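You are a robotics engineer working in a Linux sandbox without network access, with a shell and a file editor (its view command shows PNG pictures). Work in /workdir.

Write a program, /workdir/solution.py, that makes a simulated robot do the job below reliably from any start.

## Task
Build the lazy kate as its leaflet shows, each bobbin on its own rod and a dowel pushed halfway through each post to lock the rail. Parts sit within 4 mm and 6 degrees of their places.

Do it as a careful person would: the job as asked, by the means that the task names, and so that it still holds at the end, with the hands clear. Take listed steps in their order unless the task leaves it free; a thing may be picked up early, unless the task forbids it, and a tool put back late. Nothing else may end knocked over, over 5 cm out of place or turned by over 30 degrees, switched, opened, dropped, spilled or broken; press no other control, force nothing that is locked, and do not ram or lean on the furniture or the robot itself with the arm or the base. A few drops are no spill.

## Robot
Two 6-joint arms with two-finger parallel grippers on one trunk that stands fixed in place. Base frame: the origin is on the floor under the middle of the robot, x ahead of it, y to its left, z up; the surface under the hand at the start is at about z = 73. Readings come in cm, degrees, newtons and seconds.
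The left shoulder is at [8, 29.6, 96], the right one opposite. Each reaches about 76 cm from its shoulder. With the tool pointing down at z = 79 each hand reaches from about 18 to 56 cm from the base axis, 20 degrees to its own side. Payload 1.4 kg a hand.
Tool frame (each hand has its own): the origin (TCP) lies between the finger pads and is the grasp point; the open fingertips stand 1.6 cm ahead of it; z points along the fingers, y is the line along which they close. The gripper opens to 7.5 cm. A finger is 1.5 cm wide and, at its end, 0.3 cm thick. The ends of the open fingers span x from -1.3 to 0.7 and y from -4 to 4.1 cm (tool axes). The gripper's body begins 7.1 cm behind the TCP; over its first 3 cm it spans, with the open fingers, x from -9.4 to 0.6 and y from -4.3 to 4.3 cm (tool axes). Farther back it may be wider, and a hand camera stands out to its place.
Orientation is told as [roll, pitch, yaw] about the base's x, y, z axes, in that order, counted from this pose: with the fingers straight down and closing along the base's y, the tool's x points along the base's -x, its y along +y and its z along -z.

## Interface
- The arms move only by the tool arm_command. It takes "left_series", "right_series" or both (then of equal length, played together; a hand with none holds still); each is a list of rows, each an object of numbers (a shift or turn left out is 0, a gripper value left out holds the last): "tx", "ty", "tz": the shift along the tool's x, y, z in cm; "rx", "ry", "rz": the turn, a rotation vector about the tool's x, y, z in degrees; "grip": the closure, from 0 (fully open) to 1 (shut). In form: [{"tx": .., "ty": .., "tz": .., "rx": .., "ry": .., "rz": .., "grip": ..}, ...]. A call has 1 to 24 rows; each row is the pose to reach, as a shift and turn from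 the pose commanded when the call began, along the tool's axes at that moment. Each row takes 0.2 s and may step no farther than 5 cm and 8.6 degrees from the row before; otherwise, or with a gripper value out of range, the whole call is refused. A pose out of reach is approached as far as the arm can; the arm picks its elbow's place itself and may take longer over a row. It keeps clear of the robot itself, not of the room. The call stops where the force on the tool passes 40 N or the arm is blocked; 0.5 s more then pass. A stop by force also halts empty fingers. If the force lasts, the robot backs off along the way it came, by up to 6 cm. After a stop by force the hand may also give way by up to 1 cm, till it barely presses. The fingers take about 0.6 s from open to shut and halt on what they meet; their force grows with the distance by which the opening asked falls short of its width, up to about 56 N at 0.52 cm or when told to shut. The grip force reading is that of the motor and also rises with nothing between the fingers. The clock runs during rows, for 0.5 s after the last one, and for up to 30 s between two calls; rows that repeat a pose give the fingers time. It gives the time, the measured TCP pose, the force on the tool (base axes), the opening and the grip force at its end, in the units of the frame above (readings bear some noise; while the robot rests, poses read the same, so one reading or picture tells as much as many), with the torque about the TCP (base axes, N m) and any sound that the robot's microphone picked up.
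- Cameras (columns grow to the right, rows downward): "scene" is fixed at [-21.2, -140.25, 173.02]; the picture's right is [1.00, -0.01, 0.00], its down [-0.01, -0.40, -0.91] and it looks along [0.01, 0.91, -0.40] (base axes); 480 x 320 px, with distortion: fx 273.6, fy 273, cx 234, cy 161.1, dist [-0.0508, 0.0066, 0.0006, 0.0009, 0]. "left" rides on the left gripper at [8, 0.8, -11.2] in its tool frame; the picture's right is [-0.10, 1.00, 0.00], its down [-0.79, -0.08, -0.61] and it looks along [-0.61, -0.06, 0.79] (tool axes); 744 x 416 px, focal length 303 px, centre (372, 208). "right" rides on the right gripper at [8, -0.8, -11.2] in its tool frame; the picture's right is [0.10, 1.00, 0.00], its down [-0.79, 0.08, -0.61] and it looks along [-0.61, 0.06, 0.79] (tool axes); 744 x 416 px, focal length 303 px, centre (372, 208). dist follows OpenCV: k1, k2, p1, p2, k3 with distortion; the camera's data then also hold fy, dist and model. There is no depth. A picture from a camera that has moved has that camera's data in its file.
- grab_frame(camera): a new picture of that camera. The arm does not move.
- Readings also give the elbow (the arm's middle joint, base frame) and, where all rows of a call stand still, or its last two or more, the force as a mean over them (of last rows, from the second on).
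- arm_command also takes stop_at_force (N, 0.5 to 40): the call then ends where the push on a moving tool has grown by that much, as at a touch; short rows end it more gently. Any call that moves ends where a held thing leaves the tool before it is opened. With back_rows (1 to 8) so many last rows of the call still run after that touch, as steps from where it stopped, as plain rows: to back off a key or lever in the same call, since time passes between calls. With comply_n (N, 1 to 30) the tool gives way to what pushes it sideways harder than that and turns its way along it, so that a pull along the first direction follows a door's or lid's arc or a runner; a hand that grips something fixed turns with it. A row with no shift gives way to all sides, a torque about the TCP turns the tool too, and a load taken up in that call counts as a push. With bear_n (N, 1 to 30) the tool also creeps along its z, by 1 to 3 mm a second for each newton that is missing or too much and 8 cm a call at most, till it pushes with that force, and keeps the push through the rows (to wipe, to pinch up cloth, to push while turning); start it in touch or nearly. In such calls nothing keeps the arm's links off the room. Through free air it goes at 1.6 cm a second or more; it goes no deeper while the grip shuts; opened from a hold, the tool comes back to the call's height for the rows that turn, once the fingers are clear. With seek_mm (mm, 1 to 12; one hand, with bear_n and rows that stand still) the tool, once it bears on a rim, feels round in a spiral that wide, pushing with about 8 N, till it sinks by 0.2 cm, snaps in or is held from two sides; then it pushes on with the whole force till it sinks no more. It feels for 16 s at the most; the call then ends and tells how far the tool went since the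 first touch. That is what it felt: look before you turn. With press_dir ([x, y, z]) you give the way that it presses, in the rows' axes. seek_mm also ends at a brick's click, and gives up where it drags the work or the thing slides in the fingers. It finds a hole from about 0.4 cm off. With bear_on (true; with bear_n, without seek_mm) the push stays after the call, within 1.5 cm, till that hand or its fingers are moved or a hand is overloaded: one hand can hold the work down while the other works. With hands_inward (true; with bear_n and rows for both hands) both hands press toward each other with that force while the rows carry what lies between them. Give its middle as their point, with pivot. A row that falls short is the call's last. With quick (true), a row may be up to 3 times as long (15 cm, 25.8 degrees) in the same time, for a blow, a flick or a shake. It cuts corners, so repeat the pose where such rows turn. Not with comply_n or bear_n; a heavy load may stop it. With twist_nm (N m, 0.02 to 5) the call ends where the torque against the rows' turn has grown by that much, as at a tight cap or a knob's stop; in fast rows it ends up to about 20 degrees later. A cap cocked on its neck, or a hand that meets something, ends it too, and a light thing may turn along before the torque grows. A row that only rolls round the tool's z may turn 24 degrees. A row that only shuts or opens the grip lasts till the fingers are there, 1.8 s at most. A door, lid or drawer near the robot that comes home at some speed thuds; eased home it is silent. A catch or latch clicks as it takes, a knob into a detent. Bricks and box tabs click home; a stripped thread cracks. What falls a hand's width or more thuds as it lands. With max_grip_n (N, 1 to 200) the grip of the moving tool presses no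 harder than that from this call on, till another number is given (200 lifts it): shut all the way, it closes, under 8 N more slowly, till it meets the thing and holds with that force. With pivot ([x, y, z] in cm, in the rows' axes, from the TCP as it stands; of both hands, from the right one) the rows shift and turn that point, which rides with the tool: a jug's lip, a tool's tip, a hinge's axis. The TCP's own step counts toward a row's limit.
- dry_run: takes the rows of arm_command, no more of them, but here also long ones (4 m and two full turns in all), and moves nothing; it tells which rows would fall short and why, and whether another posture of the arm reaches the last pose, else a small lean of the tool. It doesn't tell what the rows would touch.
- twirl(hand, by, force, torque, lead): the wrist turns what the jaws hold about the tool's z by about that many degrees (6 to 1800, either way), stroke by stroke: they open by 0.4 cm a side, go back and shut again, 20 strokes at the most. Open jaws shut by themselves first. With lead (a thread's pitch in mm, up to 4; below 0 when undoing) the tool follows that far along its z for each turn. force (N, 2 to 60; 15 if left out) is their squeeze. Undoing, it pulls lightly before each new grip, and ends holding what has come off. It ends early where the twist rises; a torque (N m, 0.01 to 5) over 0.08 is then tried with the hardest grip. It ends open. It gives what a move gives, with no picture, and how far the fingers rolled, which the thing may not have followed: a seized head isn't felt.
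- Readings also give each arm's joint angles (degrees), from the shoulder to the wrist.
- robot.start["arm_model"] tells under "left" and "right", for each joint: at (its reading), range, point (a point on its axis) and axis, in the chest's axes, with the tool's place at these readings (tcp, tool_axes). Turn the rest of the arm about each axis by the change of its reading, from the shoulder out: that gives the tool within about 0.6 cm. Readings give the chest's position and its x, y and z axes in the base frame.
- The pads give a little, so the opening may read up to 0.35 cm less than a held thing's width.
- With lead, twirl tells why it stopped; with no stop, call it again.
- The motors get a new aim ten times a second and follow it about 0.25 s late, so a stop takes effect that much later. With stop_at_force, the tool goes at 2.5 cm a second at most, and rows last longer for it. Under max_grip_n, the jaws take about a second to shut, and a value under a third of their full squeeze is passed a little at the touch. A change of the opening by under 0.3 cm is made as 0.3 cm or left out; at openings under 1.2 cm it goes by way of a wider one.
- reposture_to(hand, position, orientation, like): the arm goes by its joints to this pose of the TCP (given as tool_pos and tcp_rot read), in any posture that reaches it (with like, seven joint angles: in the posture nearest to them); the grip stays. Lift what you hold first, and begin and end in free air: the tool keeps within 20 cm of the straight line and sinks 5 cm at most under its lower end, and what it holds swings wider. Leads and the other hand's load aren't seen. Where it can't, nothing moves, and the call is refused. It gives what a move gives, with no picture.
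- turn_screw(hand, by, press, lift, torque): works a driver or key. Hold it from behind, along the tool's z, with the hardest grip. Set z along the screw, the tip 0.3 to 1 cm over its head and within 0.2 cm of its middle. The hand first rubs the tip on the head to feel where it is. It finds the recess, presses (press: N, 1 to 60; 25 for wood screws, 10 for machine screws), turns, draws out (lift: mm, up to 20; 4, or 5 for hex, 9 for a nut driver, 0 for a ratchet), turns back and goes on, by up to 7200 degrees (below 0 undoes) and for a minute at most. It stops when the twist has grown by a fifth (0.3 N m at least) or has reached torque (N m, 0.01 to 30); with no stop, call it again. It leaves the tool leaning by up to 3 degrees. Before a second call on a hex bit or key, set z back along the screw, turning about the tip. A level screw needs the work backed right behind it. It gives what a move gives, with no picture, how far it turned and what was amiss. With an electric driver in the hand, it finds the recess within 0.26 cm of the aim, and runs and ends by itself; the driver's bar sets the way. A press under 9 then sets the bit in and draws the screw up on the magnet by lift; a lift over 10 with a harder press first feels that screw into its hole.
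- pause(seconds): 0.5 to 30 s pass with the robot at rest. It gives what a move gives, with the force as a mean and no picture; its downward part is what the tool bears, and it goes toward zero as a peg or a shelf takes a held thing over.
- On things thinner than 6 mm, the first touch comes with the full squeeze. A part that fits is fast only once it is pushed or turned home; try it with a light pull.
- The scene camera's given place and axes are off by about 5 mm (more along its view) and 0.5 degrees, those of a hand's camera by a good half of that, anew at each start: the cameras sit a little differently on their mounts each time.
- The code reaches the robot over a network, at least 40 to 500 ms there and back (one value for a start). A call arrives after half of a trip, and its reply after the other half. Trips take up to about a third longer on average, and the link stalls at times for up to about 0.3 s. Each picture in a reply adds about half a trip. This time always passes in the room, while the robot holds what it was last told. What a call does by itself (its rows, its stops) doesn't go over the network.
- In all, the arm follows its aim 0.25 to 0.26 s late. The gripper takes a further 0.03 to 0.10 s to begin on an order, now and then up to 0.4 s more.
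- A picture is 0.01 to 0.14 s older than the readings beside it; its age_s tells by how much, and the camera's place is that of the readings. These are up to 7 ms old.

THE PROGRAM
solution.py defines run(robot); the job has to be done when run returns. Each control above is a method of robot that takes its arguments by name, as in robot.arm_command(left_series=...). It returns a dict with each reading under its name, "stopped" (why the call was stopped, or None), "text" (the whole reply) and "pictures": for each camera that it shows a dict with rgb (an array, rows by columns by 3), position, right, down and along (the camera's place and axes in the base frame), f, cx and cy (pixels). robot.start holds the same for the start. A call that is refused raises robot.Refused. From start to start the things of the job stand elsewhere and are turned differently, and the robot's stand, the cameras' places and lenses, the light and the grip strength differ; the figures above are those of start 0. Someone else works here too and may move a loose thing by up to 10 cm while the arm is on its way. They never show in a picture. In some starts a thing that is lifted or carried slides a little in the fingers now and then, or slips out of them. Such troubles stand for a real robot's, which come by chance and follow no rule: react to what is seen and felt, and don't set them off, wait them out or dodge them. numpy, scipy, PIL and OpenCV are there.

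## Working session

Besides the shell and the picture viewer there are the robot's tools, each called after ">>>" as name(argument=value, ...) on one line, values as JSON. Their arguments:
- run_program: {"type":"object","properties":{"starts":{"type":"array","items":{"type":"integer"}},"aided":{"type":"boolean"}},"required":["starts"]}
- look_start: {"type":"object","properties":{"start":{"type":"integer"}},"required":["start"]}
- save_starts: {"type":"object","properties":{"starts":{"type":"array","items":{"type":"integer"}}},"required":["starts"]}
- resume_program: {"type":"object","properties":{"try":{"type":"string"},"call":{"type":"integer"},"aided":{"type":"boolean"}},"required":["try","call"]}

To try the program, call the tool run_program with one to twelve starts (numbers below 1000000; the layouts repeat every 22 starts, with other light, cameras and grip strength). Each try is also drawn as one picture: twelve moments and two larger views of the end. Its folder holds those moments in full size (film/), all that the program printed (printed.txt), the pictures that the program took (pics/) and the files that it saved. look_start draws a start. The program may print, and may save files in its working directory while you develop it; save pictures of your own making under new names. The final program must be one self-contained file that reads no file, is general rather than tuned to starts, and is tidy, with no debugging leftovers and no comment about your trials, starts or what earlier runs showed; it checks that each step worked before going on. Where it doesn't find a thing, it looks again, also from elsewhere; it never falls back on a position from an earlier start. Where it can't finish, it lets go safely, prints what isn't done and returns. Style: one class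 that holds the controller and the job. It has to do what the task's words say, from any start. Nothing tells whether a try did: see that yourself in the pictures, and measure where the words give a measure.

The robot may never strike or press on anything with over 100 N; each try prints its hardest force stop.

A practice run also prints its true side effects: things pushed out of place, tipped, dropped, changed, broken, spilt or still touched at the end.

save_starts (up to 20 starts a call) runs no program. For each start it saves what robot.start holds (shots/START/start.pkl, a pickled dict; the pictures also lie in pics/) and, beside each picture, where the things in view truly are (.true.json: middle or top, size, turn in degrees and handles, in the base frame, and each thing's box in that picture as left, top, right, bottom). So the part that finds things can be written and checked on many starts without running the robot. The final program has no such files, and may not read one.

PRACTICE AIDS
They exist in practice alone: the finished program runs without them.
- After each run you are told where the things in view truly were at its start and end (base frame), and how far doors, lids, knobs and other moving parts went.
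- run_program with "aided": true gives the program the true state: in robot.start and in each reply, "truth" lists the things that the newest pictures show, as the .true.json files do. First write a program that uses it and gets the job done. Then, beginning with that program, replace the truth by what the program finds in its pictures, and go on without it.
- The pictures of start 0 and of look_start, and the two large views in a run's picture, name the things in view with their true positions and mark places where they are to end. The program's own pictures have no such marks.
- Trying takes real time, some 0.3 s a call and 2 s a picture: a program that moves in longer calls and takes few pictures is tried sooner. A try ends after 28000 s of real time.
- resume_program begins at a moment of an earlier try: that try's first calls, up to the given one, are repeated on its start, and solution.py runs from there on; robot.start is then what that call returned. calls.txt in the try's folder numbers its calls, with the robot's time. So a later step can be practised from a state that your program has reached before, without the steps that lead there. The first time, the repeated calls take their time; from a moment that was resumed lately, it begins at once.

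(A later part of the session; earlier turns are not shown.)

```bash
cd /workdir && cat src/h_grasp.py src/f_ctrl.py
```

```text
    # ------------------------------------------------------------ gripping

    def rate_grips(self, arm, part, grips, frame, path, play):
        """Scores of grips, by the part's twins, with the part at a pose and shifted along a path."""
        tools = (frame @ part.twins @ grips.poses[:, None]).reshape(-1, 4, 4)
        gaps = np.minimum(grips.widths + play, FULL_GAP).repeat(len(part.twins))
        stations = [tools @ pose((0, 0, -back)) for back in (0, 2.5, 5)] + [pose(shift) @ tools for shift in path]
        alive, score = np.arange(len(tools)), np.zeros(len(tools))
        slack = np.full(len(tools), 25.0)
        for station in stations:
            joints = joints_for(arm, station[alive])
            slack[alive] = np.minimum(slack[alive], joint_room(arm.linkage, joints))
            score[alive] -= np.abs(joints[:, 4]) / 60 / len(stations)
            alive = alive[slack[alive] > grips.slack]
        for station in stations:
            if len(alive):
                joints = joints_for(arm, station[alive])
                room = self.room_for(arm, joints, gaps[alive], [part])
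                score[alive] += np.minimum(room, 1.5) * 2 / len(stations)
                alive = alive[room > grips.margin]
        if len(alive):
            shut = grips.widths.repeat(len(part.twins))[alive]
            alive = alive[self.room_for(arm, joints_for(arm, tools[alive]), shut, [part]) > grips.margin - 0.1]
        result = np.full(len(tools), -np.inf)
        result[alive] = (score + slack / 12)[alive]
        return result.reshape(len(grips.poses), -1)

    def choices(self, part, leeway):
        """For each arm the grips that it may use on a part: only the present one while the part is held."""
        for arm in self.arms:
            if arm.part is part:
                return [(arm, loosened(grip_table([(inverse(arm.hold), arm.width, 0.0)], -0.15, 1.5), leeway))]
        return [(arm, loosened(part.grips, leeway)) for arm in self.arms]

    def rate_start(self, arm, part, grips):
        if arm.part is part:
            return np.where(np.arange(len(part.twins)) == 0, 0.0, -np.inf)[None]
        path = [] if is_entered(part) else [part.lift * Z]
        scores = self.rate_grips(arm, part, grips, part.frame, path, TAKING_PLAY) + grips.merits[:, None]
        tools = part.frame @ part.twins @ grips.poses[:, None]
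        for failed in part.failures:
            scores -= 0.8 * np.exp(-(np.linalg.norm((tools - failed) * (3, 3, 3, 1), axis=(2, 3)) / 2) ** 2)
        return scores

    def rate_seat(self, arm, part, grips):
        """Scores of grips, by drops and twins, for sliding a part onto its seat."""
        way, top = part.seat[:3, 2], misfit(part).height if is_caught(part) else part.depth + part.hover
        paths = {drop: [way * (top - drop) * share for share in (0.3, 1)] for drop in part.drops}
        return np.array([self.rate_grips(arm, part, grips, aim_for(part, drop), path, LEAVING_PLAY) - 0.4 * drop
                         for drop, path in paths.items()])

    def plan_direct(self, part, leeway):
        """The best way to bring a part to its seat in one grip, or None."""
        plans = []
        for arm, grips in self.choices(part, leeway):
            starts, seats = self.rate_start(arm, part, grips), self.rate_seat(arm, part, grips)
            if is_entered(part):
                alike = [nearest_twin(part, part.seat, part.frame @ twin) for twin in part.twins]
                nearer = np.array(part.drops) < max(misfit(part).height - 1.0, part.drops[0] + 0.01)
                total = starts + seats[:, :, alike] + np.where(nearer, 0, -20 if arm.part else -np.inf)[:, None, None]
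                drop, kind, first = np.unravel_index(np.argmax(total), total.shape)
                last = alike[first]
            else:
                total = starts.max(1)[:, None] + seats
                drop, kind, last = np.unravel_index(np.argmax(total), total.shape)
                first = np.argmax(starts[kind])
            plans.append(SimpleNamespace(score=total.max(), arm=arm, grip=part.twins[first] @ grips.poses[kind],
                                         width=grips.widths[kind], twin=part.twins[last] @ inverse(part.twins[first]),
                                         drop=part.drops[drop], stop=None))
        best = max(plans, key=lambda plan: plan.score)
        return best if np.isfinite(best.score) else None

    def free_stops(self, part):
        """Poses in which a part could be set down on the mat, clear of everything."""
        balls, things = shape_balls(part.solids), without(self.scene, [part])
        raised = [body('', BOARD[1:])] + without(things, [self.board, self.table])
        level = [frame for up in part.ups for frame in resting_poses(part, up, 30)]
        stops = np.array([shifted(frame, (x, y, 0))
                          for x, y, frame in product((-15, -9, 0, 10, 16), range(-36, 37, 6), level)])
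        return stops[clearance(place_balls(stops, balls), raised) > 2.5]

    def plan_detour(self, part, leeway, fall=0.0, aimless=False):
        """The best way to set a part down so that it can be taken anew, or None; aimless, to set it down anywhere.

        The part is let go at stop and comes to lie at rest, which differs where it is left to topple,
        or to fall a little because the fingertips reach beyond it.
        """
        starts = [(arm, grips, self.rate_start(arm, part, grips)) for arm, grips in self.choices(part, leeway)]
        starts = [(arm, grips, start) for arm, grips, start in starts if np.isfinite(start).any()]
        rests, anew, plans = self.free_stops(part), loosened(part.grips, leeway), []
        seats = [self.rate_seat(arm, part, anew).max((0, 2)) + anew.merits for arm in self.arms]
        for count, rest in enumerate(self.random.permutation(rests)[:250 * bool(starts)]):
            if count >= 40 and len(plans) > 5:
                break
            onward = -3.0 * (part.round and abs(rest[2, 2]) < 0.5)
            if not aimless:
                onward += max((self.rate_grips(arm, part, anew, rest, [3 * Z], TAKING_PLAY).max(1) + seat).max()
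                              for arm, seat in zip(self.arms, seats))
            for (arm, grips, start), roll in product(starts, part.rolls if np.isfinite(onward) else ()):
                stop = shifted(rest @ pose(axes=turn(roll * Z)), (fall + abs(roll) / 80) * Z)
                leaving = self.rate_grips(arm, part, grips, shifted(stop, 0.2 * Z), [3 * Z], LEAVING_PLAY)
                total = start.max(1)[:, None] + leaving
                kind, last = np.unravel_index(np.argmax(total), total.shape)
                first = part.twins[np.argmax(start[kind])]
                if np.isfinite(total.max()):
                    twin = part.twins[last] @ inverse(first)
                    plans.append(SimpleNamespace(score=total.max() + onward - abs(roll) / 10, arm=arm,
                                                 width=grips.widths[kind], grip=first @ grips.poses[kind],
                                                 stop=stop @ twin, rest=rest @ twin))
        return max(plans, key=lambda plan: plan.score, default=None)

    def plan_release(self, part):
        """The gentlest way to set a part down on any free spot, or None."""
        tries = product((0.3, 0.6), (0.0, 1.0, 2.5))
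        return next(filter(None, (self.plan_detour(part, leeway, fall, True) for leeway, fall in tries)), None)

    def plan(self, part):
        """How to go on with a part: in one grip if that can be done, and with as much room as can be had."""
        plan = (self.plan_direct(part, 0) or self.plan_direct(part, 0.2) or self.plan_detour(part, 0.1)
                or self.plan_direct(part, 0.45) or self.plan_detour(part, 0.45)
                or self.plan_detour(part, 0.3, 1.2) or self.plan_release(part))
        if plan is None:
            part.found = any(arm.part is part for arm in self.arms)
            part.ghosts.append(carry(part.frame, part.middle))
            raise RuntimeError(f'no hand can get at the {part.name}')
        return plan

    def still_there(self, part, view):
        """Checks a part, and the loose ones next to it, against a view. Tells whether all are about where they were.

        A long part that was moved along itself still shows much of its outline, so more of it is asked for.
        """
        before, middle = part.frame, carry(part.frame, part.middle)
        for other in [part] + without(self.parts, [part]):
            near = np.linalg.norm(carry(other.frame, other.middle) - middle) < 12 + other.span / 2
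            if other is part or near and other.found and other.loose and other.alarms < 3:
                least = 0.85 - 0.1 * other.alarms if other is part and part.loose and part.span > 20 else 0.0
                if self.sight(other, [view], SHIFTED, least) is False:
                    other.found, other.alarms = False, other.alarms + 1
        return not self.missing and np.linalg.norm(twist_between(before, part.frame, middle)[:3]) < 1.0

    def take(self, part, plan):
        """Grips a part, and lifts it unless it is on its way in. Tells whether that worked."""
        arm, gap, entered = plan.arm, min(plan.width + TAKING_PLAY, FULL_GAP), is_entered(part)

        def short_by(distance):
            return part.frame @ plan.grip @ pose((0, 0, -distance))

        part.failures.append(short_by(0))
        self.make_way(arm, [short_by(6), short_by(0), shifted(short_by(0), 5 * Z)], gap)
        if gap < arm.gap and self.room_for(arm, arm.joints, gap) < 1:
            self.park(arm)
        self.set_gap(arm, min(gap, arm.gap))
        self.travel(arm, short_by(5.5))
        self.set_gap(arm, gap)
        if not self.still_there(part, self.look(arm)):
            return False
        self.slide(arm, short_by(2.5), 1.0)
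        if self.still_there(part, self.look(arm)):
            self.slide(arm, short_by(0), stop_at_force=15)
            miss = carry(inverse(arm.tool), short_by(0)[:3, 3])
            self.note('miss', miss)
            if 0.25 < np.hypot(miss[0], miss[2]) < 1:
                self.slide(arm, short_by(0), stop_at_force=15)
            self.set_gap(arm, 0, part.force)
            if grips_width(arm, plan.width):
                arm.part, arm.grip, arm.width, part.entry = part, plan.grip, plan.width, None
                part.failures.pop()
                set_hold(arm, pinched(arm.tool, part.frame, plan.grip), 0.15, 2.0)
                if not entered:
                    self.slide(arm, shifted(arm.tool, part.lift * Z))
                self.check_hold(arm, [self.look(arm)])
                return True
            self.note('GRIP FAILED', arm.gap, plan.width)
            self.set_gap(arm, gap)
        self.slide(arm, arm.tool @ pose((0, 0, -4)), 0.8)
        return False

    def let_go(self, arm):
        """Opens the fingers a little and draws them back until they are clear."""
        arm.part = None
        self.set_gap(arm, arm.gap + LEAVING_PLAY)
        tools = np.array([arm.tool @ pose((0, 0, -back)) for back in (5.5, 6.5, 7.5)])
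        joints = joints_for(arm, tools)
        room = np.minimum(self.room_for(arm, joints, arm.gap), 2.0) - 10 * (joint_room(arm.linkage, joints) < 3)
        self.slide(arm, tools[np.argmax(room)], 0.8)

    def set_down(self, part, plan):
        """Lays the held part on the mat."""
        arm = plan.arm
        self.make_way(arm, [plan.stop @ inverse(arm.hold)], arm.gap)
        self.travel(arm, shifted(plan.stop, 3 * Z) @ inverse(arm.hold))
        self.track_held(arm, [self.look(arm)])
        self.slide(arm, shifted(plan.stop, -0.1 * Z) @ inverse(arm.hold), 0.3, stop_at_force=8)
        self.let_go(arm)
        part.frame = part.rest = shifted(plan.rest, (part.frame - plan.stop)[:3, 3] * (1, 1, 0))
        part.spread, part.loose = LYING, True
        self.still_there(part, self.look(arm))

    def put_away(self, arm, choosy=True):
        """Frees a hand. A part that is not in its host is set down: on a free spot if choosy, else right below."""
        if not is_caught(arm.part):
            plan = self.plan_release(arm.part) if choosy else None
            if plan:
                self.set_down(arm.part, plan)
                return
            self.slide(arm, shifted(arm.tool, -(lowest(own_balls(arm)) + 1) * Z), stop_at_force=8)
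            arm.part.found = False
        self.let_go(arm)

    def check_hold(self, arm, views, jolt=1.0):
        """Tracks the held part. If its pose in the fingers can't be made out, it is put away to be taken anew."""
        part = arm.part
        if not self.track_held(arm, views, jolt):
            self.put_away(arm)
            part.found = False
            raise RuntimeError(f'the {part.name} was lost from sight in the {arm.side} hand')

    def fetch(self, part):
        """Gets a part into a hand in a grip that can seat it. Gives the plan for that."""
        for _ in range(10):
            self.search()
            plan = self.plan(part)
            self.note('PLAN', part.name, plan.arm.side, round(plan.score, 1), 'grip', plan.grip[:3, 3], 'toolz', (part.frame @ plan.grip)[:3, 2], 'drop', getattr(plan, 'drop', None), 'stop', None if plan.stop is None else plan.stop[:3, 2:].T)
            if plan.arm.part is not part:
                if not self.take(part, plan) or plan.stop is None:
                    continue
            if plan.stop is None:
                return plan
            self.set_down(part, plan)
        raise RuntimeError(f'the {part.name} could not be picked up')

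class LazyKate:
    """The controller and the job. A step that does not work raises RuntimeError and is tried again."""

    def __init__(self, robot):
        self.robot = robot
        self.random = np.random.default_rng(0)
        self.left, self.right = self.arms = [make_arm(robot.start, side) for side in ('left', 'right')]
        for arm in self.arms:
            arm.foot = pose(-np.array(KIT_GUESS))
            locate(arm)
        self.board, self.table, self.leaflet = body('board', BOARD), body('table', TABLE), body('leaflet', LEAFLET)
        self.base = SimpleNamespace(name='base', solids=BASE, colour='pine', middle=1.2 * Z, frame=np.eye(4),
                                    rest=np.eye(4), seat=np.eye(4), spread=IN_FENCE, doubt=IN_FENCE, lean=0.0)
        self.steps = list_steps(self.base)
        self.parts = [part for step in self.steps for part in step]
        self.unknown = [body('unknown things', [block('room', (0, 0, 8), (70, 150, 18))])]

    @property
    def scene(self):
        return [self.board, self.base, self.table, self.leaflet] + [part for part in self.parts if part.found]

    @property
    def missing(self):
        return [part for part in self.parts if not part.found]

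    @property
    def unseated(self):
        return [part for part in self.parts if not part.seated]

    def other(self, arm):
        return self.right if arm is self.left else self.left

    # ------------------------------------------------------------ moving

    def take_in(self, reply):
        for arm in self.arms:
            arm.gap = reply[arm.side + '_finger_gap']
            follow(arm, read_pose(reply, arm.side))

    def command(self, arm, rows, **options):
        """Sends rows to one arm, and checks that what is held still is. Gives the reason of a stop, if any."""
        try:
            reply = self.robot.arm_command(**{arm.side + '_series': rows}, **options)
        except self.robot.Refused as refusal:
            raise RuntimeError(f'a move was refused: {refusal}') from refusal
        self.take_in(reply)
        self.trace(arm, rows, options, reply)
        for each in self.arms:
            if each.part and not grips_width(each, each.width):
                self.take_in(self.robot.pause(seconds=1.5))
                part, each.width = each.part, each.gap + 0.1
                if each.gap < 0.25:
                    each.part, part.found = None, False
                raise RuntimeError(f'the {part.name} slipped in the {each.side} hand')
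        return reply['stopped']

    def play(self, arm, postures, rest=1, **options):
        """Runs through true postures, one a row, or more rows where a step is too long for one."""
        aims = [reading_for(arm, joints) for joints in postures]
        aims += aims[-1:] * rest
        for _ in range(12):
            rows, at = [], arm.read
            while aims and len(rows) < 24:
                twist = twist_between(at, aims[0], at[:3, 3])
                count = int(max(np.linalg.norm(twist[:3]) / 4.5, np.linalg.norm(twist[3:]) / 8)) + 1
                at = aims.pop(0) if count == 1 else twisted(at, twist / count, at[:3, 3])
                step = inverse(arm.read) @ at
                rows.append(dict(zip(('tx', 'ty', 'tz', 'rx', 'ry', 'rz'), np.r_[step[:3, 3], turn_of(step)].tolist())))
            stopped = self.command(arm, rows, **options)
            if stopped or not aims:
                return stopped
        return 'the way is too long'

    def slide(self, arm, tool, step=0.6, stir=0.0, **options):
        """Moves the tool in a straight line, or circling round that line by stir."""
        start = arm.tool
        twist = twist_between(start, tool, start[:3, 3])
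        length = max(np.linalg.norm(twist[:3]), np.linalg.norm(twist[3:]) / 2.5)
        count = max(int(np.ceil(length / step)), 22 if stir else 1)
        shifts = stirring(count, stir, unit(twist[:3]))
        tools = [shifted(twisted(start, twist * (k + 1) / count, start[:3, 3]), shifts[k]) for k in range(count)]
        return self.play(arm, joints_for(arm, np.array(tools)), **options)

    def approach(self, arm, tool, way, beyond=0.0, stir=0.0, **options):
        """Backs off and comes up to a pose along a way: the joints' friction then leaves the same error each time."""
        marks = [-1.0, -1.5, -1.4, -1.1, -0.85, -0.6, -0.4, -0.2, 0.0]
        shifts = [way * mark for mark in marks]
        if stir:
            spiral = np.linspace(0.4, beyond - 0.15, 30)[:, None] * way + stirring(30, stir, way)
            shifts += [way * 0.2, *spiral, way * beyond]
        else:
            shifts += [way * mark for mark in np.linspace(0, beyond, int(beyond / 0.2) + 1)[1:]]
        return self.play(arm, joints_for(arm, np.array([shifted(tool, shift) for shift in shifts])), rest=0, **options)

    def bear(self, arm, way, force, **options):
        """Pushes along a way with a force."""
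        return self.command(arm, [{}] * 6, bear_n=force, press_dir=(way @ arm.tool[:3, :3]).tolist(), **options)

    def set_gap(self, arm, gap, force=200):
        if abs(gap - arm.gap) > 0.2:
            self.command(arm, [{'grip': float(np.clip(1 - gap / FULL_GAP, 0, 1))}], max_grip_n=force)

    def room_for(self, arm, joints, gap, skip=(), load=None):
        """For each posture, how far an arm and a load stay from the things and from postures that proved barred."""
        things = without(self.scene, [*skip, arm.part]) + self.unknown + [body('trunk', TRUNK, arm.foot)]
        barred = [np.linalg.norm((joints - posture) * JOINT_LEVERS, axis=-1) - 2 for posture in arm.barred]
        return np.min([clearance(arm_balls(arm, joints, gap, load), things)] + barred, 0)

    def waypoints(self, arm, ends, count):
        """Postures that may lead from one to another: backed off, raised, and a number at random between the two."""
        tools = tool_at(arm, ends)
        lifts = np.array([(0, -a, -b, a + b - c, 0, 0) for a, b, c in ((8, 0, 0), (18, 0, 8), (30, -8, 15))])
        raised = ends[:, None] + lifts
        near = [shifted(tool @ pose((0, 0, -back)), rise * Z)
                for tool, back, rise in product(tools, (0, 4, 9), (0, 4, 8, 14))]
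        joints = np.vstack([*raised, raised.mean(0), joints_for(arm, np.array(near))])
        if count:
            between = tool_at(arm, ends[0] + self.random.uniform(-0.1, 1.1, (count, 1)) * (ends[1] - ends[0]))
            between[:, :3, 3] += self.random.uniform((-14, -8, 0), (8, 8, 18), (count, 3))
            joints = np.vstack([joints, joints_for(arm, between)]) + self.random.normal(0, 5, (len(joints) + count, 6))
        return joints[(joint_room(arm.linkage, joints) > 5) & (tool_at(arm, joints)[:, 2, 3] < 42)]

    def find_route(self, arm, goal):
        """Postures on a free way to a goal, or None. To pass near things or low between the loose parts is a risk."""
        load, ends, others = load_balls(arm), np.array([arm.joints, goal]), own_balls(self.other(arm))

        def measure(joints):
            balls = arm_balls(arm, joints, arm.gap, load)
            room = np.minimum(self.room_for(arm, joints, arm.gap, load=load), ball_clearance(balls, others) - 2.5)
            return room, lowest(balls), tool_at(arm, joints)[:, :3, 3]

        end_room, end_height, end_places = measure(ends)

        def risk(joints):
            room, height, places = measure(joints)
            away = places[:, None] - end_places
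            gained = (room[:, None] - end_room + 0.3) / (0.2 * np.linalg.norm(away, axis=-1) + 0.01)
            leeway = np.maximum(gained.max(1), (room - 1) / 1.5)
            climb = (end_height - 4 + 0.8 * np.linalg.norm(away[..., :2], axis=-1)).min(1)
            low = height < np.minimum(climb, LOOSE_HEIGHT)
            return np.where(leeway > 0.1, 80 * np.maximum(1 - leeway, 0) ** 2 + 50 * low, np.inf)

        nodes, known, path = ends, {}, None
        for count, bearable in ((0, 12), (30, 30), (60, 60), (120, np.inf)):
            nodes = np.vstack([nodes, self.waypoints(arm, ends, count)])
            risks = risk(nodes)
            nodes, risks = nodes[np.isfinite(risks)], risks[np.isfinite(risks)]
            path, worst = cheapest_path(nodes, risks, risk, known)
            if worst < bearable:
                break
        self.note('route', arm.side, count, round(worst, 1), path and len(path))
        return nodes[path] if path else None

    def paced(self, arm, route):
        """A route as postures one row apart, which lie closer together where it is tight."""
        postures = []
        for start, end in zip(route, route[1:]):
            fine = np.linspace(start, end, int(np.linalg.norm((end - start) * JOINT_LEVERS) / 0.5) + 2)
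            tools = tool_at(arm, fine)
            room = self.room_for(arm, fine[::4], arm.gap, load=load_balls(arm)).repeat(4)[:len(fine) - 1]
            shifts = np.linalg.norm(np.diff(tools[:, :3, 3], axis=0), axis=1)
            turns = np.degrees(np.linalg.norm(np.diff(tools[:, :3, :3], axis=0), axis=(1, 2)) / np.sqrt(2))
            rows = np.r_[0, np.cumsum(np.maximum(shifts, turns / 1.8) / np.clip(0.8 + 0.55 * room, 1.0, 3.6))]
            marks = np.linspace(0, rows[-1], int(rows[-1]) + 2)[1:]
            shares = np.interp(marks, rows, np.linspace(0, 1, len(rows)))
            postures += [start + (end - start) * share for share in shares]
        return postures

    def travel(self, arm, tool, may_park=True):
        """Takes the tool to a pose by a free way, if need be after parking the other arm."""
        goal = joints_for(arm, tool)
        if np.abs(goal - arm.joints).max() < 0.2:
            return
        route = self.find_route(arm, goal)
        if route is None and may_park and not self.other(arm).part:
            self.park(self.other(arm))
            route = self.find_route(arm, goal)
        if route is None:
            raise RuntimeError(f'there is no free way for the {arm.side} arm')
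        postures = self.paced(arm, route)
        stopped = self.play(arm, postures, rest=2)
        if stopped or np.linalg.norm(arm.tool[:3, 3] - tool[:3, 3]) > 2.5:
            reached = np.argmin(np.linalg.norm((postures - arm.joints) * JOINT_LEVERS, axis=1))
            arm.barred.append(postures[min(reached + 2, len(postures) - 1)])
            raise RuntimeError(f'the {arm.side} arm did not arrive: {stopped}')

    def park(self, arm):
        side = 1 if arm is self.left else -1
        home = arm.foot @ pose((28, 34 * side, 102), tool_axes(15, -10 * side))
        if np.linalg.norm(arm.tool[:3, 3] - home[:3, 3]) > 2:
            self.travel(arm, home, may_park=False)

    def make_way(self, arm, tools, gap):
        """Parks the other arm if it stands near some poses of this one."""
        balls = arm_balls(arm, joints_for(arm, np.array(tools)), gap, load_balls(arm))
        if ball_clearance(balls, own_balls(self.other(arm))).min() < 5:
            self.park(self.other(arm))
```

```bash
cd /workdir && cat src/i_job.py
```

```text
    # ------------------------------------------------------------ joining

    def watch(self, part, plan):
        """Puts the other hand's camera where it sees the joint from the side while the part goes in."""
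        arm, tools = plan.arm, passage(part, plan)
        joints = joints_for(arm, np.array(tools + [tools[-1] @ pose((0, 0, -5))]))
        way, mouths = part.seat[:3, 2], meeting_points(part, part.depth)
        rises = (0.1, 1, 3) if part.hosts[0] is self.base or part.through else (0.3, 2, -2, -4, -6)
        points = [mouth + way * rise for mouth in mouths for rise in rises]
        square = crossing(way, mouths.mean(0) - (tools[0] @ arm.camera)[:3, 3])
        blockers, avoid = (arm_balls(arm, joints, arm.gap + 1, load).reshape(-1, 4) for load in (None, load_balls(arm)))
        place = self.vantage(self.other(arm), points, (22, 26, 31, 36),
                             lambda rays: square(rays) + unlike(part.shun[-2:])(rays),
                             [part] + without(part.hosts, [self.base]), blockers, avoid)
        if place:
            self.travel(place.arm, place.tool)

    def sight_hosts(self, part, views, steady=False):
        """Corrects the poses of a part's hosts. steady tells that nothing has touched them since they were surveyed."""
        off = misfit(part)
        touching = off.height < part.depth + 0.3 and off.aside < 3
        for host in part.hosts:
            if host is self.base:
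                self.sight(host, views)
                continue
            if steady:
                spread = host.doubt + wobble(host.middle, 0.01, 0.05 * host.lean)
                fit = self.fit_resting(host, views, host.frame, host.frame, spread)
                self.note('steady', host.name, round(fit.share, 2), fit.count, twist_between(host.frame, fit.frame, carry(host.frame, host.length * Z)))
                if verdict(fit):
                    host.frame = fit.frame
                if verdict(fit) is not False:
                    continue
            if touching or host.lean > 1 or self.sight(host, views) is False:
                self.sight(host, views, wobble(host.middle, 0.05, (2.5, 2.5, 0.5)))

    def survey(self, part):
        """Views a part's hosts from more and more sides, until it is sure where their mouths are."""
        for arm in self.arms:
            if arm.part:
                self.park(arm)
        for host in part.hosts:
            host.doubt = host.spread
        points = [carry(host.frame, share * host.length * Z) for host in part.hosts for share in (0.45, 0.75, 1)]
        views = [self.look(arm) for arm in self.arms]
        while True:
            self.audit(part.hosts, views)
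            self.sight_hosts(part, views)
            doubt = mouth_doubt(part)
            self.note('SURVEY', len(views), doubt, self.truth(part.hosts[0]))
            if np.linalg.norm(doubt) < 0.035 or len(views) > 5:
                return
            view = self.view_of(points, (20, 25, 31), crossing(part.seat[:3, 2], doubt), part.hosts)
            if view is None or any(np.linalg.norm((view.frame - other.frame)[:3, 3]) < 3 for other in views):
                return
            views.append(view)

    def observe(self, arm, jolt=1.0, steady=False):
        """Updates the held part and its hosts by both cameras."""
        views = [self.look(arm), self.look(self.other(arm))]
        self.check_hold(arm, views, jolt)
        self.sight_hosts(arm.part, views, steady)
        self.note('OFF', vars(misfit(arm.part)), self.truth(arm.part), '| host', self.truth(arm.part.hosts[0]), 'doubt', mouth_doubt(arm.part))

    def enter(self, part, plan, stir):
        """Lines the held part up with its hosts and starts it in, circling by stir. Each attempt is watched anew.

        A host that may stay leaning after a miss has to be surveyed anew, so there is only one attempt.
        """
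        arm, aim = plan.arm, partial(aim_tool, part, plan)
        way, in_base = -part.seat[:3, 2], part.hosts[0] is self.base
        for attempt in range(3 if part.hosts[0].lean < 1 else 1):
            self.watch(part, plan)
            self.observe(arm, 1.0, not attempt)
            self.approach(arm, aim(part.depth + 1.8), way, stop_at_force=15)
            self.observe(arm, 0.5, not attempt)
            for _ in range(5):
                self.approach(arm, aim(part.depth + 0.55), way, stop_at_force=15)
                self.observe(arm, 0.2, not attempt)
                error = cross(aim(part.depth + 0.55)[:3, 3] - arm.tool[:3, 3], way)
                self.note('ERR', error)
                if np.linalg.norm(error) < 0.12:
                    break
            self.approach(arm, aim(part.depth), way, 1.0, max(stir, 0.2 * (attempt > 0)), stop_at_force=12)
            self.observe(arm)
            if in_base and not is_entered(part) and (attempt == 2 or not is_beside(part)):
                self.bear(arm, way, 9, seek_mm=4)
                self.observe(arm)
            if is_caught(part):
                part.shun.clear()
                return
            part.shun.append(unit(part.frame[:3, 3] - self.other(arm).view.frame[:3, 3]))
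            self.slide(arm, aim(part.depth + part.hover), 0.4, stop_at_force=20)
        raise RuntimeError(f'the {part.name} does not go in')

    def push_home(self, part, plan):
        """Slides the held part on to where it is let go. If it does not get deep enough to stand, it is drawn out.

        Where it sticks askew, more force would only wedge it, so it is straightened first.
        """
        arm, aim, drop = plan.arm, partial(aim_tool, part, plan), plan.drop
        way, step = -part.seat[:3, 2], 0.6 if part.depth > 5 else 0.3
        for attempt in range(5):
            if attempt and misfit(part).angle > 3:
                self.slide(arm, aim(misfit(part).height + 0.1), 0.2, stop_at_force=20)
                self.observe(arm)
            if attempt % 2 and not drop and misfit(part).angle < 3:
                self.bear(arm, way, 7 + 5 * attempt)
            else:
                self.slide(arm, aim(drop or -0.15), step, 0.2 * (attempt > 1), stop_at_force=12)
            self.observe(arm)
            if not is_caught(part):
                break
            enough = part.depth - 1 if attempt == 4 else drop + 1 if drop else 0.17 + 0.12 * attempt
            if misfit(part).height < enough or host_lean(part) > 4.5:
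                return
        self.slide(arm, aim(part.depth + part.hover), 0.4, stop_at_force=20)
        raise RuntimeError(f'the {part.name} hangs on its way in')

    def push_through(self, part, plan):
        """Slides the held part on through its host. It is straightened first and kept circling, lest it jam."""
        arm, seat = plan.arm, aim_for(part, 0)
        for attempt in range(5):
            for height, stir in ((misfit(part).height, 0.0), (plan.drop, 0.12 + 0.03 * attempt)):
                self.slide(arm, seat @ pose(height * Z) @ plan.twin @ inverse(arm.hold), 0.3, stir, stop_at_force=12)
                self.observe(arm)
                if host_lean(part) < 1.5:
                    seat = aim_for(part, 0)
            tolerance = 0.5 if plan.drop else 0.11 + 0.02 * attempt
            if abs(misfit(part).height - plan.drop) < tolerance and host_lean(part) < 2:
                return

    def sight_seated(self, part, views):
        """Looks for a part all along its way in, but first where it was let go and on its seat. Gives the best fit."""
        last, way = part.frame, part.seat[:3, 2]
        along = np.outer(np.r_[way, 0, 0, 0], np.r_[way, 0, 0, 0])
        spread = wobble(part.seat[:3, :3] @ part.middle, 0.1, 1.5) + spread_of(0.12, 1) + 0.2 * along
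        fits = []
        for frame in (last, aim_for(part, 0)):
            part.frame = frame
            start = scan_body(views, part, self.scene, carry(frame, part.middle), spread_of(0.25, 2) + 0.8 * along)
            fits.append(self.fit_resting(part, views, frame if start is None else start, frame, spread))
        best = max(fits, key=support_of)
        part.frame = best.frame
        frames = [shifted(best.frame, way * (height - misfit(part).height))
                  for height in np.arange(-2.4 * part.through, part.depth, 0.6)]
        other = self.fit_any(part, views, frames, spread)
        self.note('seated', part.name, [(round(fit.share, 2), fit.count, round(float(way @ (fit.frame - part.seat)[:3, 3]), 2)) for fit in fits + [other]])
        if support_of(other) > 1.15 * support_of(best) + 3:
            best = other
        part.found = bool(verdict(best))
        part.frame = part.rest = best.frame if part.found else last
        part.spread, part.doubt = spread, best.spread
        return best

    def confirm(self, part):
        """Finds where a part that was let go has come to rest, from more sides if need be. Tells whether it is home.

        A part that has no stop is always measured from the side as well.
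        """
        views, way, shun = [self.look(arm) for arm in self.arms], part.seat[:3, 2], []
        while True:
            sure = is_clear(self.sight_seated(part, views)) and way @ part.doubt[:3, :3] @ way < 0.15 ** 2
            measure = part.through and abs(misfit(part).height) < 0.6
            if sure and (shun or not measure) or len(shun) > 3:
                break
            shun += [unit(part.seat[:3, 3] - view.frame[:3, 3]) for view in views]
            merit = broadside(way) if sure else novelty(shun)
            view = self.view_of(extremes(part), (18, 22, 27, 33), merit, [part])
            if view is None:
                break
            views = views * part.found + [view]
        self.sight_hosts(part, views)
        self.note('CONFIRM', part.name, part.found, vars(misfit(part)), self.truth(part), 'axial %.2f' % np.sqrt(way @ part.doubt[:3, :3] @ way))
        return part.found and is_home(part)

    def recheck(self, part):
        """Takes a part that was seated for unseated unless it is seen to be home still."""
        part.seated = False
        if self.confirm(part):
            settle(part)

    def audit(self, parts, views):
        """Makes sure that the seated ones among some parts have not been knocked from their places."""
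        for part in parts:
            if part.seated and is_absent(self.fit_resting(part, views, part.frame, part.rest, part.spread)):
                self.note('AUDIT', part.name)
                self.recheck(part)
                if not part.seated:
                    raise RuntimeError(f'the {part.name} has come out again')

    def join(self, part, plan, stir):
        """Puts the held part on its seat, or as near as this grip allows, and lets go. Tells whether it is home."""
        arm, tools = plan.arm, passage(part, plan)
        self.make_way(arm, tools, arm.gap + 1)
        if not is_entered(part):
            self.travel(arm, tools[0])
        elif not is_caught(part):
            self.slide(arm, tools[0], 0.4, stop_at_force=20)
        if is_entered(part):
            self.watch(part, plan)
        else:
            self.enter(part, plan, stir)
        if part.through:
            self.push_through(part, plan)
        else:
            self.push_home(part, plan)
        self.let_go(arm)
        part.loose = False
        if plan.drop and not part.through:
            part.frame = aim_for(part, 0) @ plan.twin
        return self.confirm(part)

    # ------------------------------------------------------------ the job

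    def install(self, part):
        """Makes one attempt to bring a part home, from wherever it is now. After many in vain, it is gripped anew."""
        for arm in self.arms:
            if arm.part and (arm.part is not part or part.attempts % 6 == 0):
                self.put_away(arm)
        self.search()
        if not is_entered(part) and part.hosts[0] is not self.base:
            self.survey(part)
        home = is_home(part) and all(arm.part is not part for arm in self.arms)
        if not home and not self.join(part, self.fetch(part), 0.2 * (part.through or part.attempts > 2)):
            raise RuntimeError(f'the {part.name} does not sit right')
        settle(part)
        self.audit(without(self.parts, [part]), [arm.view for arm in self.arms])

    def assemble(self):
        """Fits the parts in the leaflet's order, and goes back to any that has come out again."""
        while self.unseated:
            part = self.unseated[0]
            part.attempts += 1
            self.note('STEP' if part.attempts == 1 else 'AGAIN', part.name, self.save(part) if part.attempts == 1 else '')
            try:
                self.install(part)
            except RuntimeError as error:
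                self.note('TROUBLE', error)
                if part.attempts > 15:
                    raise

    def leave(self):
        """Sets down what is still held and takes both hands away."""
        for attempt in range(4):
            for arm in sorted(self.arms, key=lambda arm: (not arm.part, -arm.tool[2, 3])):
                try:
                    if arm.part:
                        self.put_away(arm, attempt < 2)
                    self.park(arm)
                except RuntimeError as error:
                    print(f'The {arm.side} hand is not clear yet: {error}.')

    def build(self):
        """Follows the leaflet step by step, and then checks the parts that a hand may have brushed since."""
        try:
            if self.unknown:
                self.find_kit()
            self.assemble()
            self.note('STEP', 'inspection', self.save(None))
            for part in self.parts[-5:-1]:
                self.recheck(part)
                self.assemble()
            print('The lazy kate is built.')
        except RuntimeError as error:
            print(f'Stopped because {error}. Not fitted:', ', '.join(part.name for part in self.unseated))
        finally:
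            self.leave()
```

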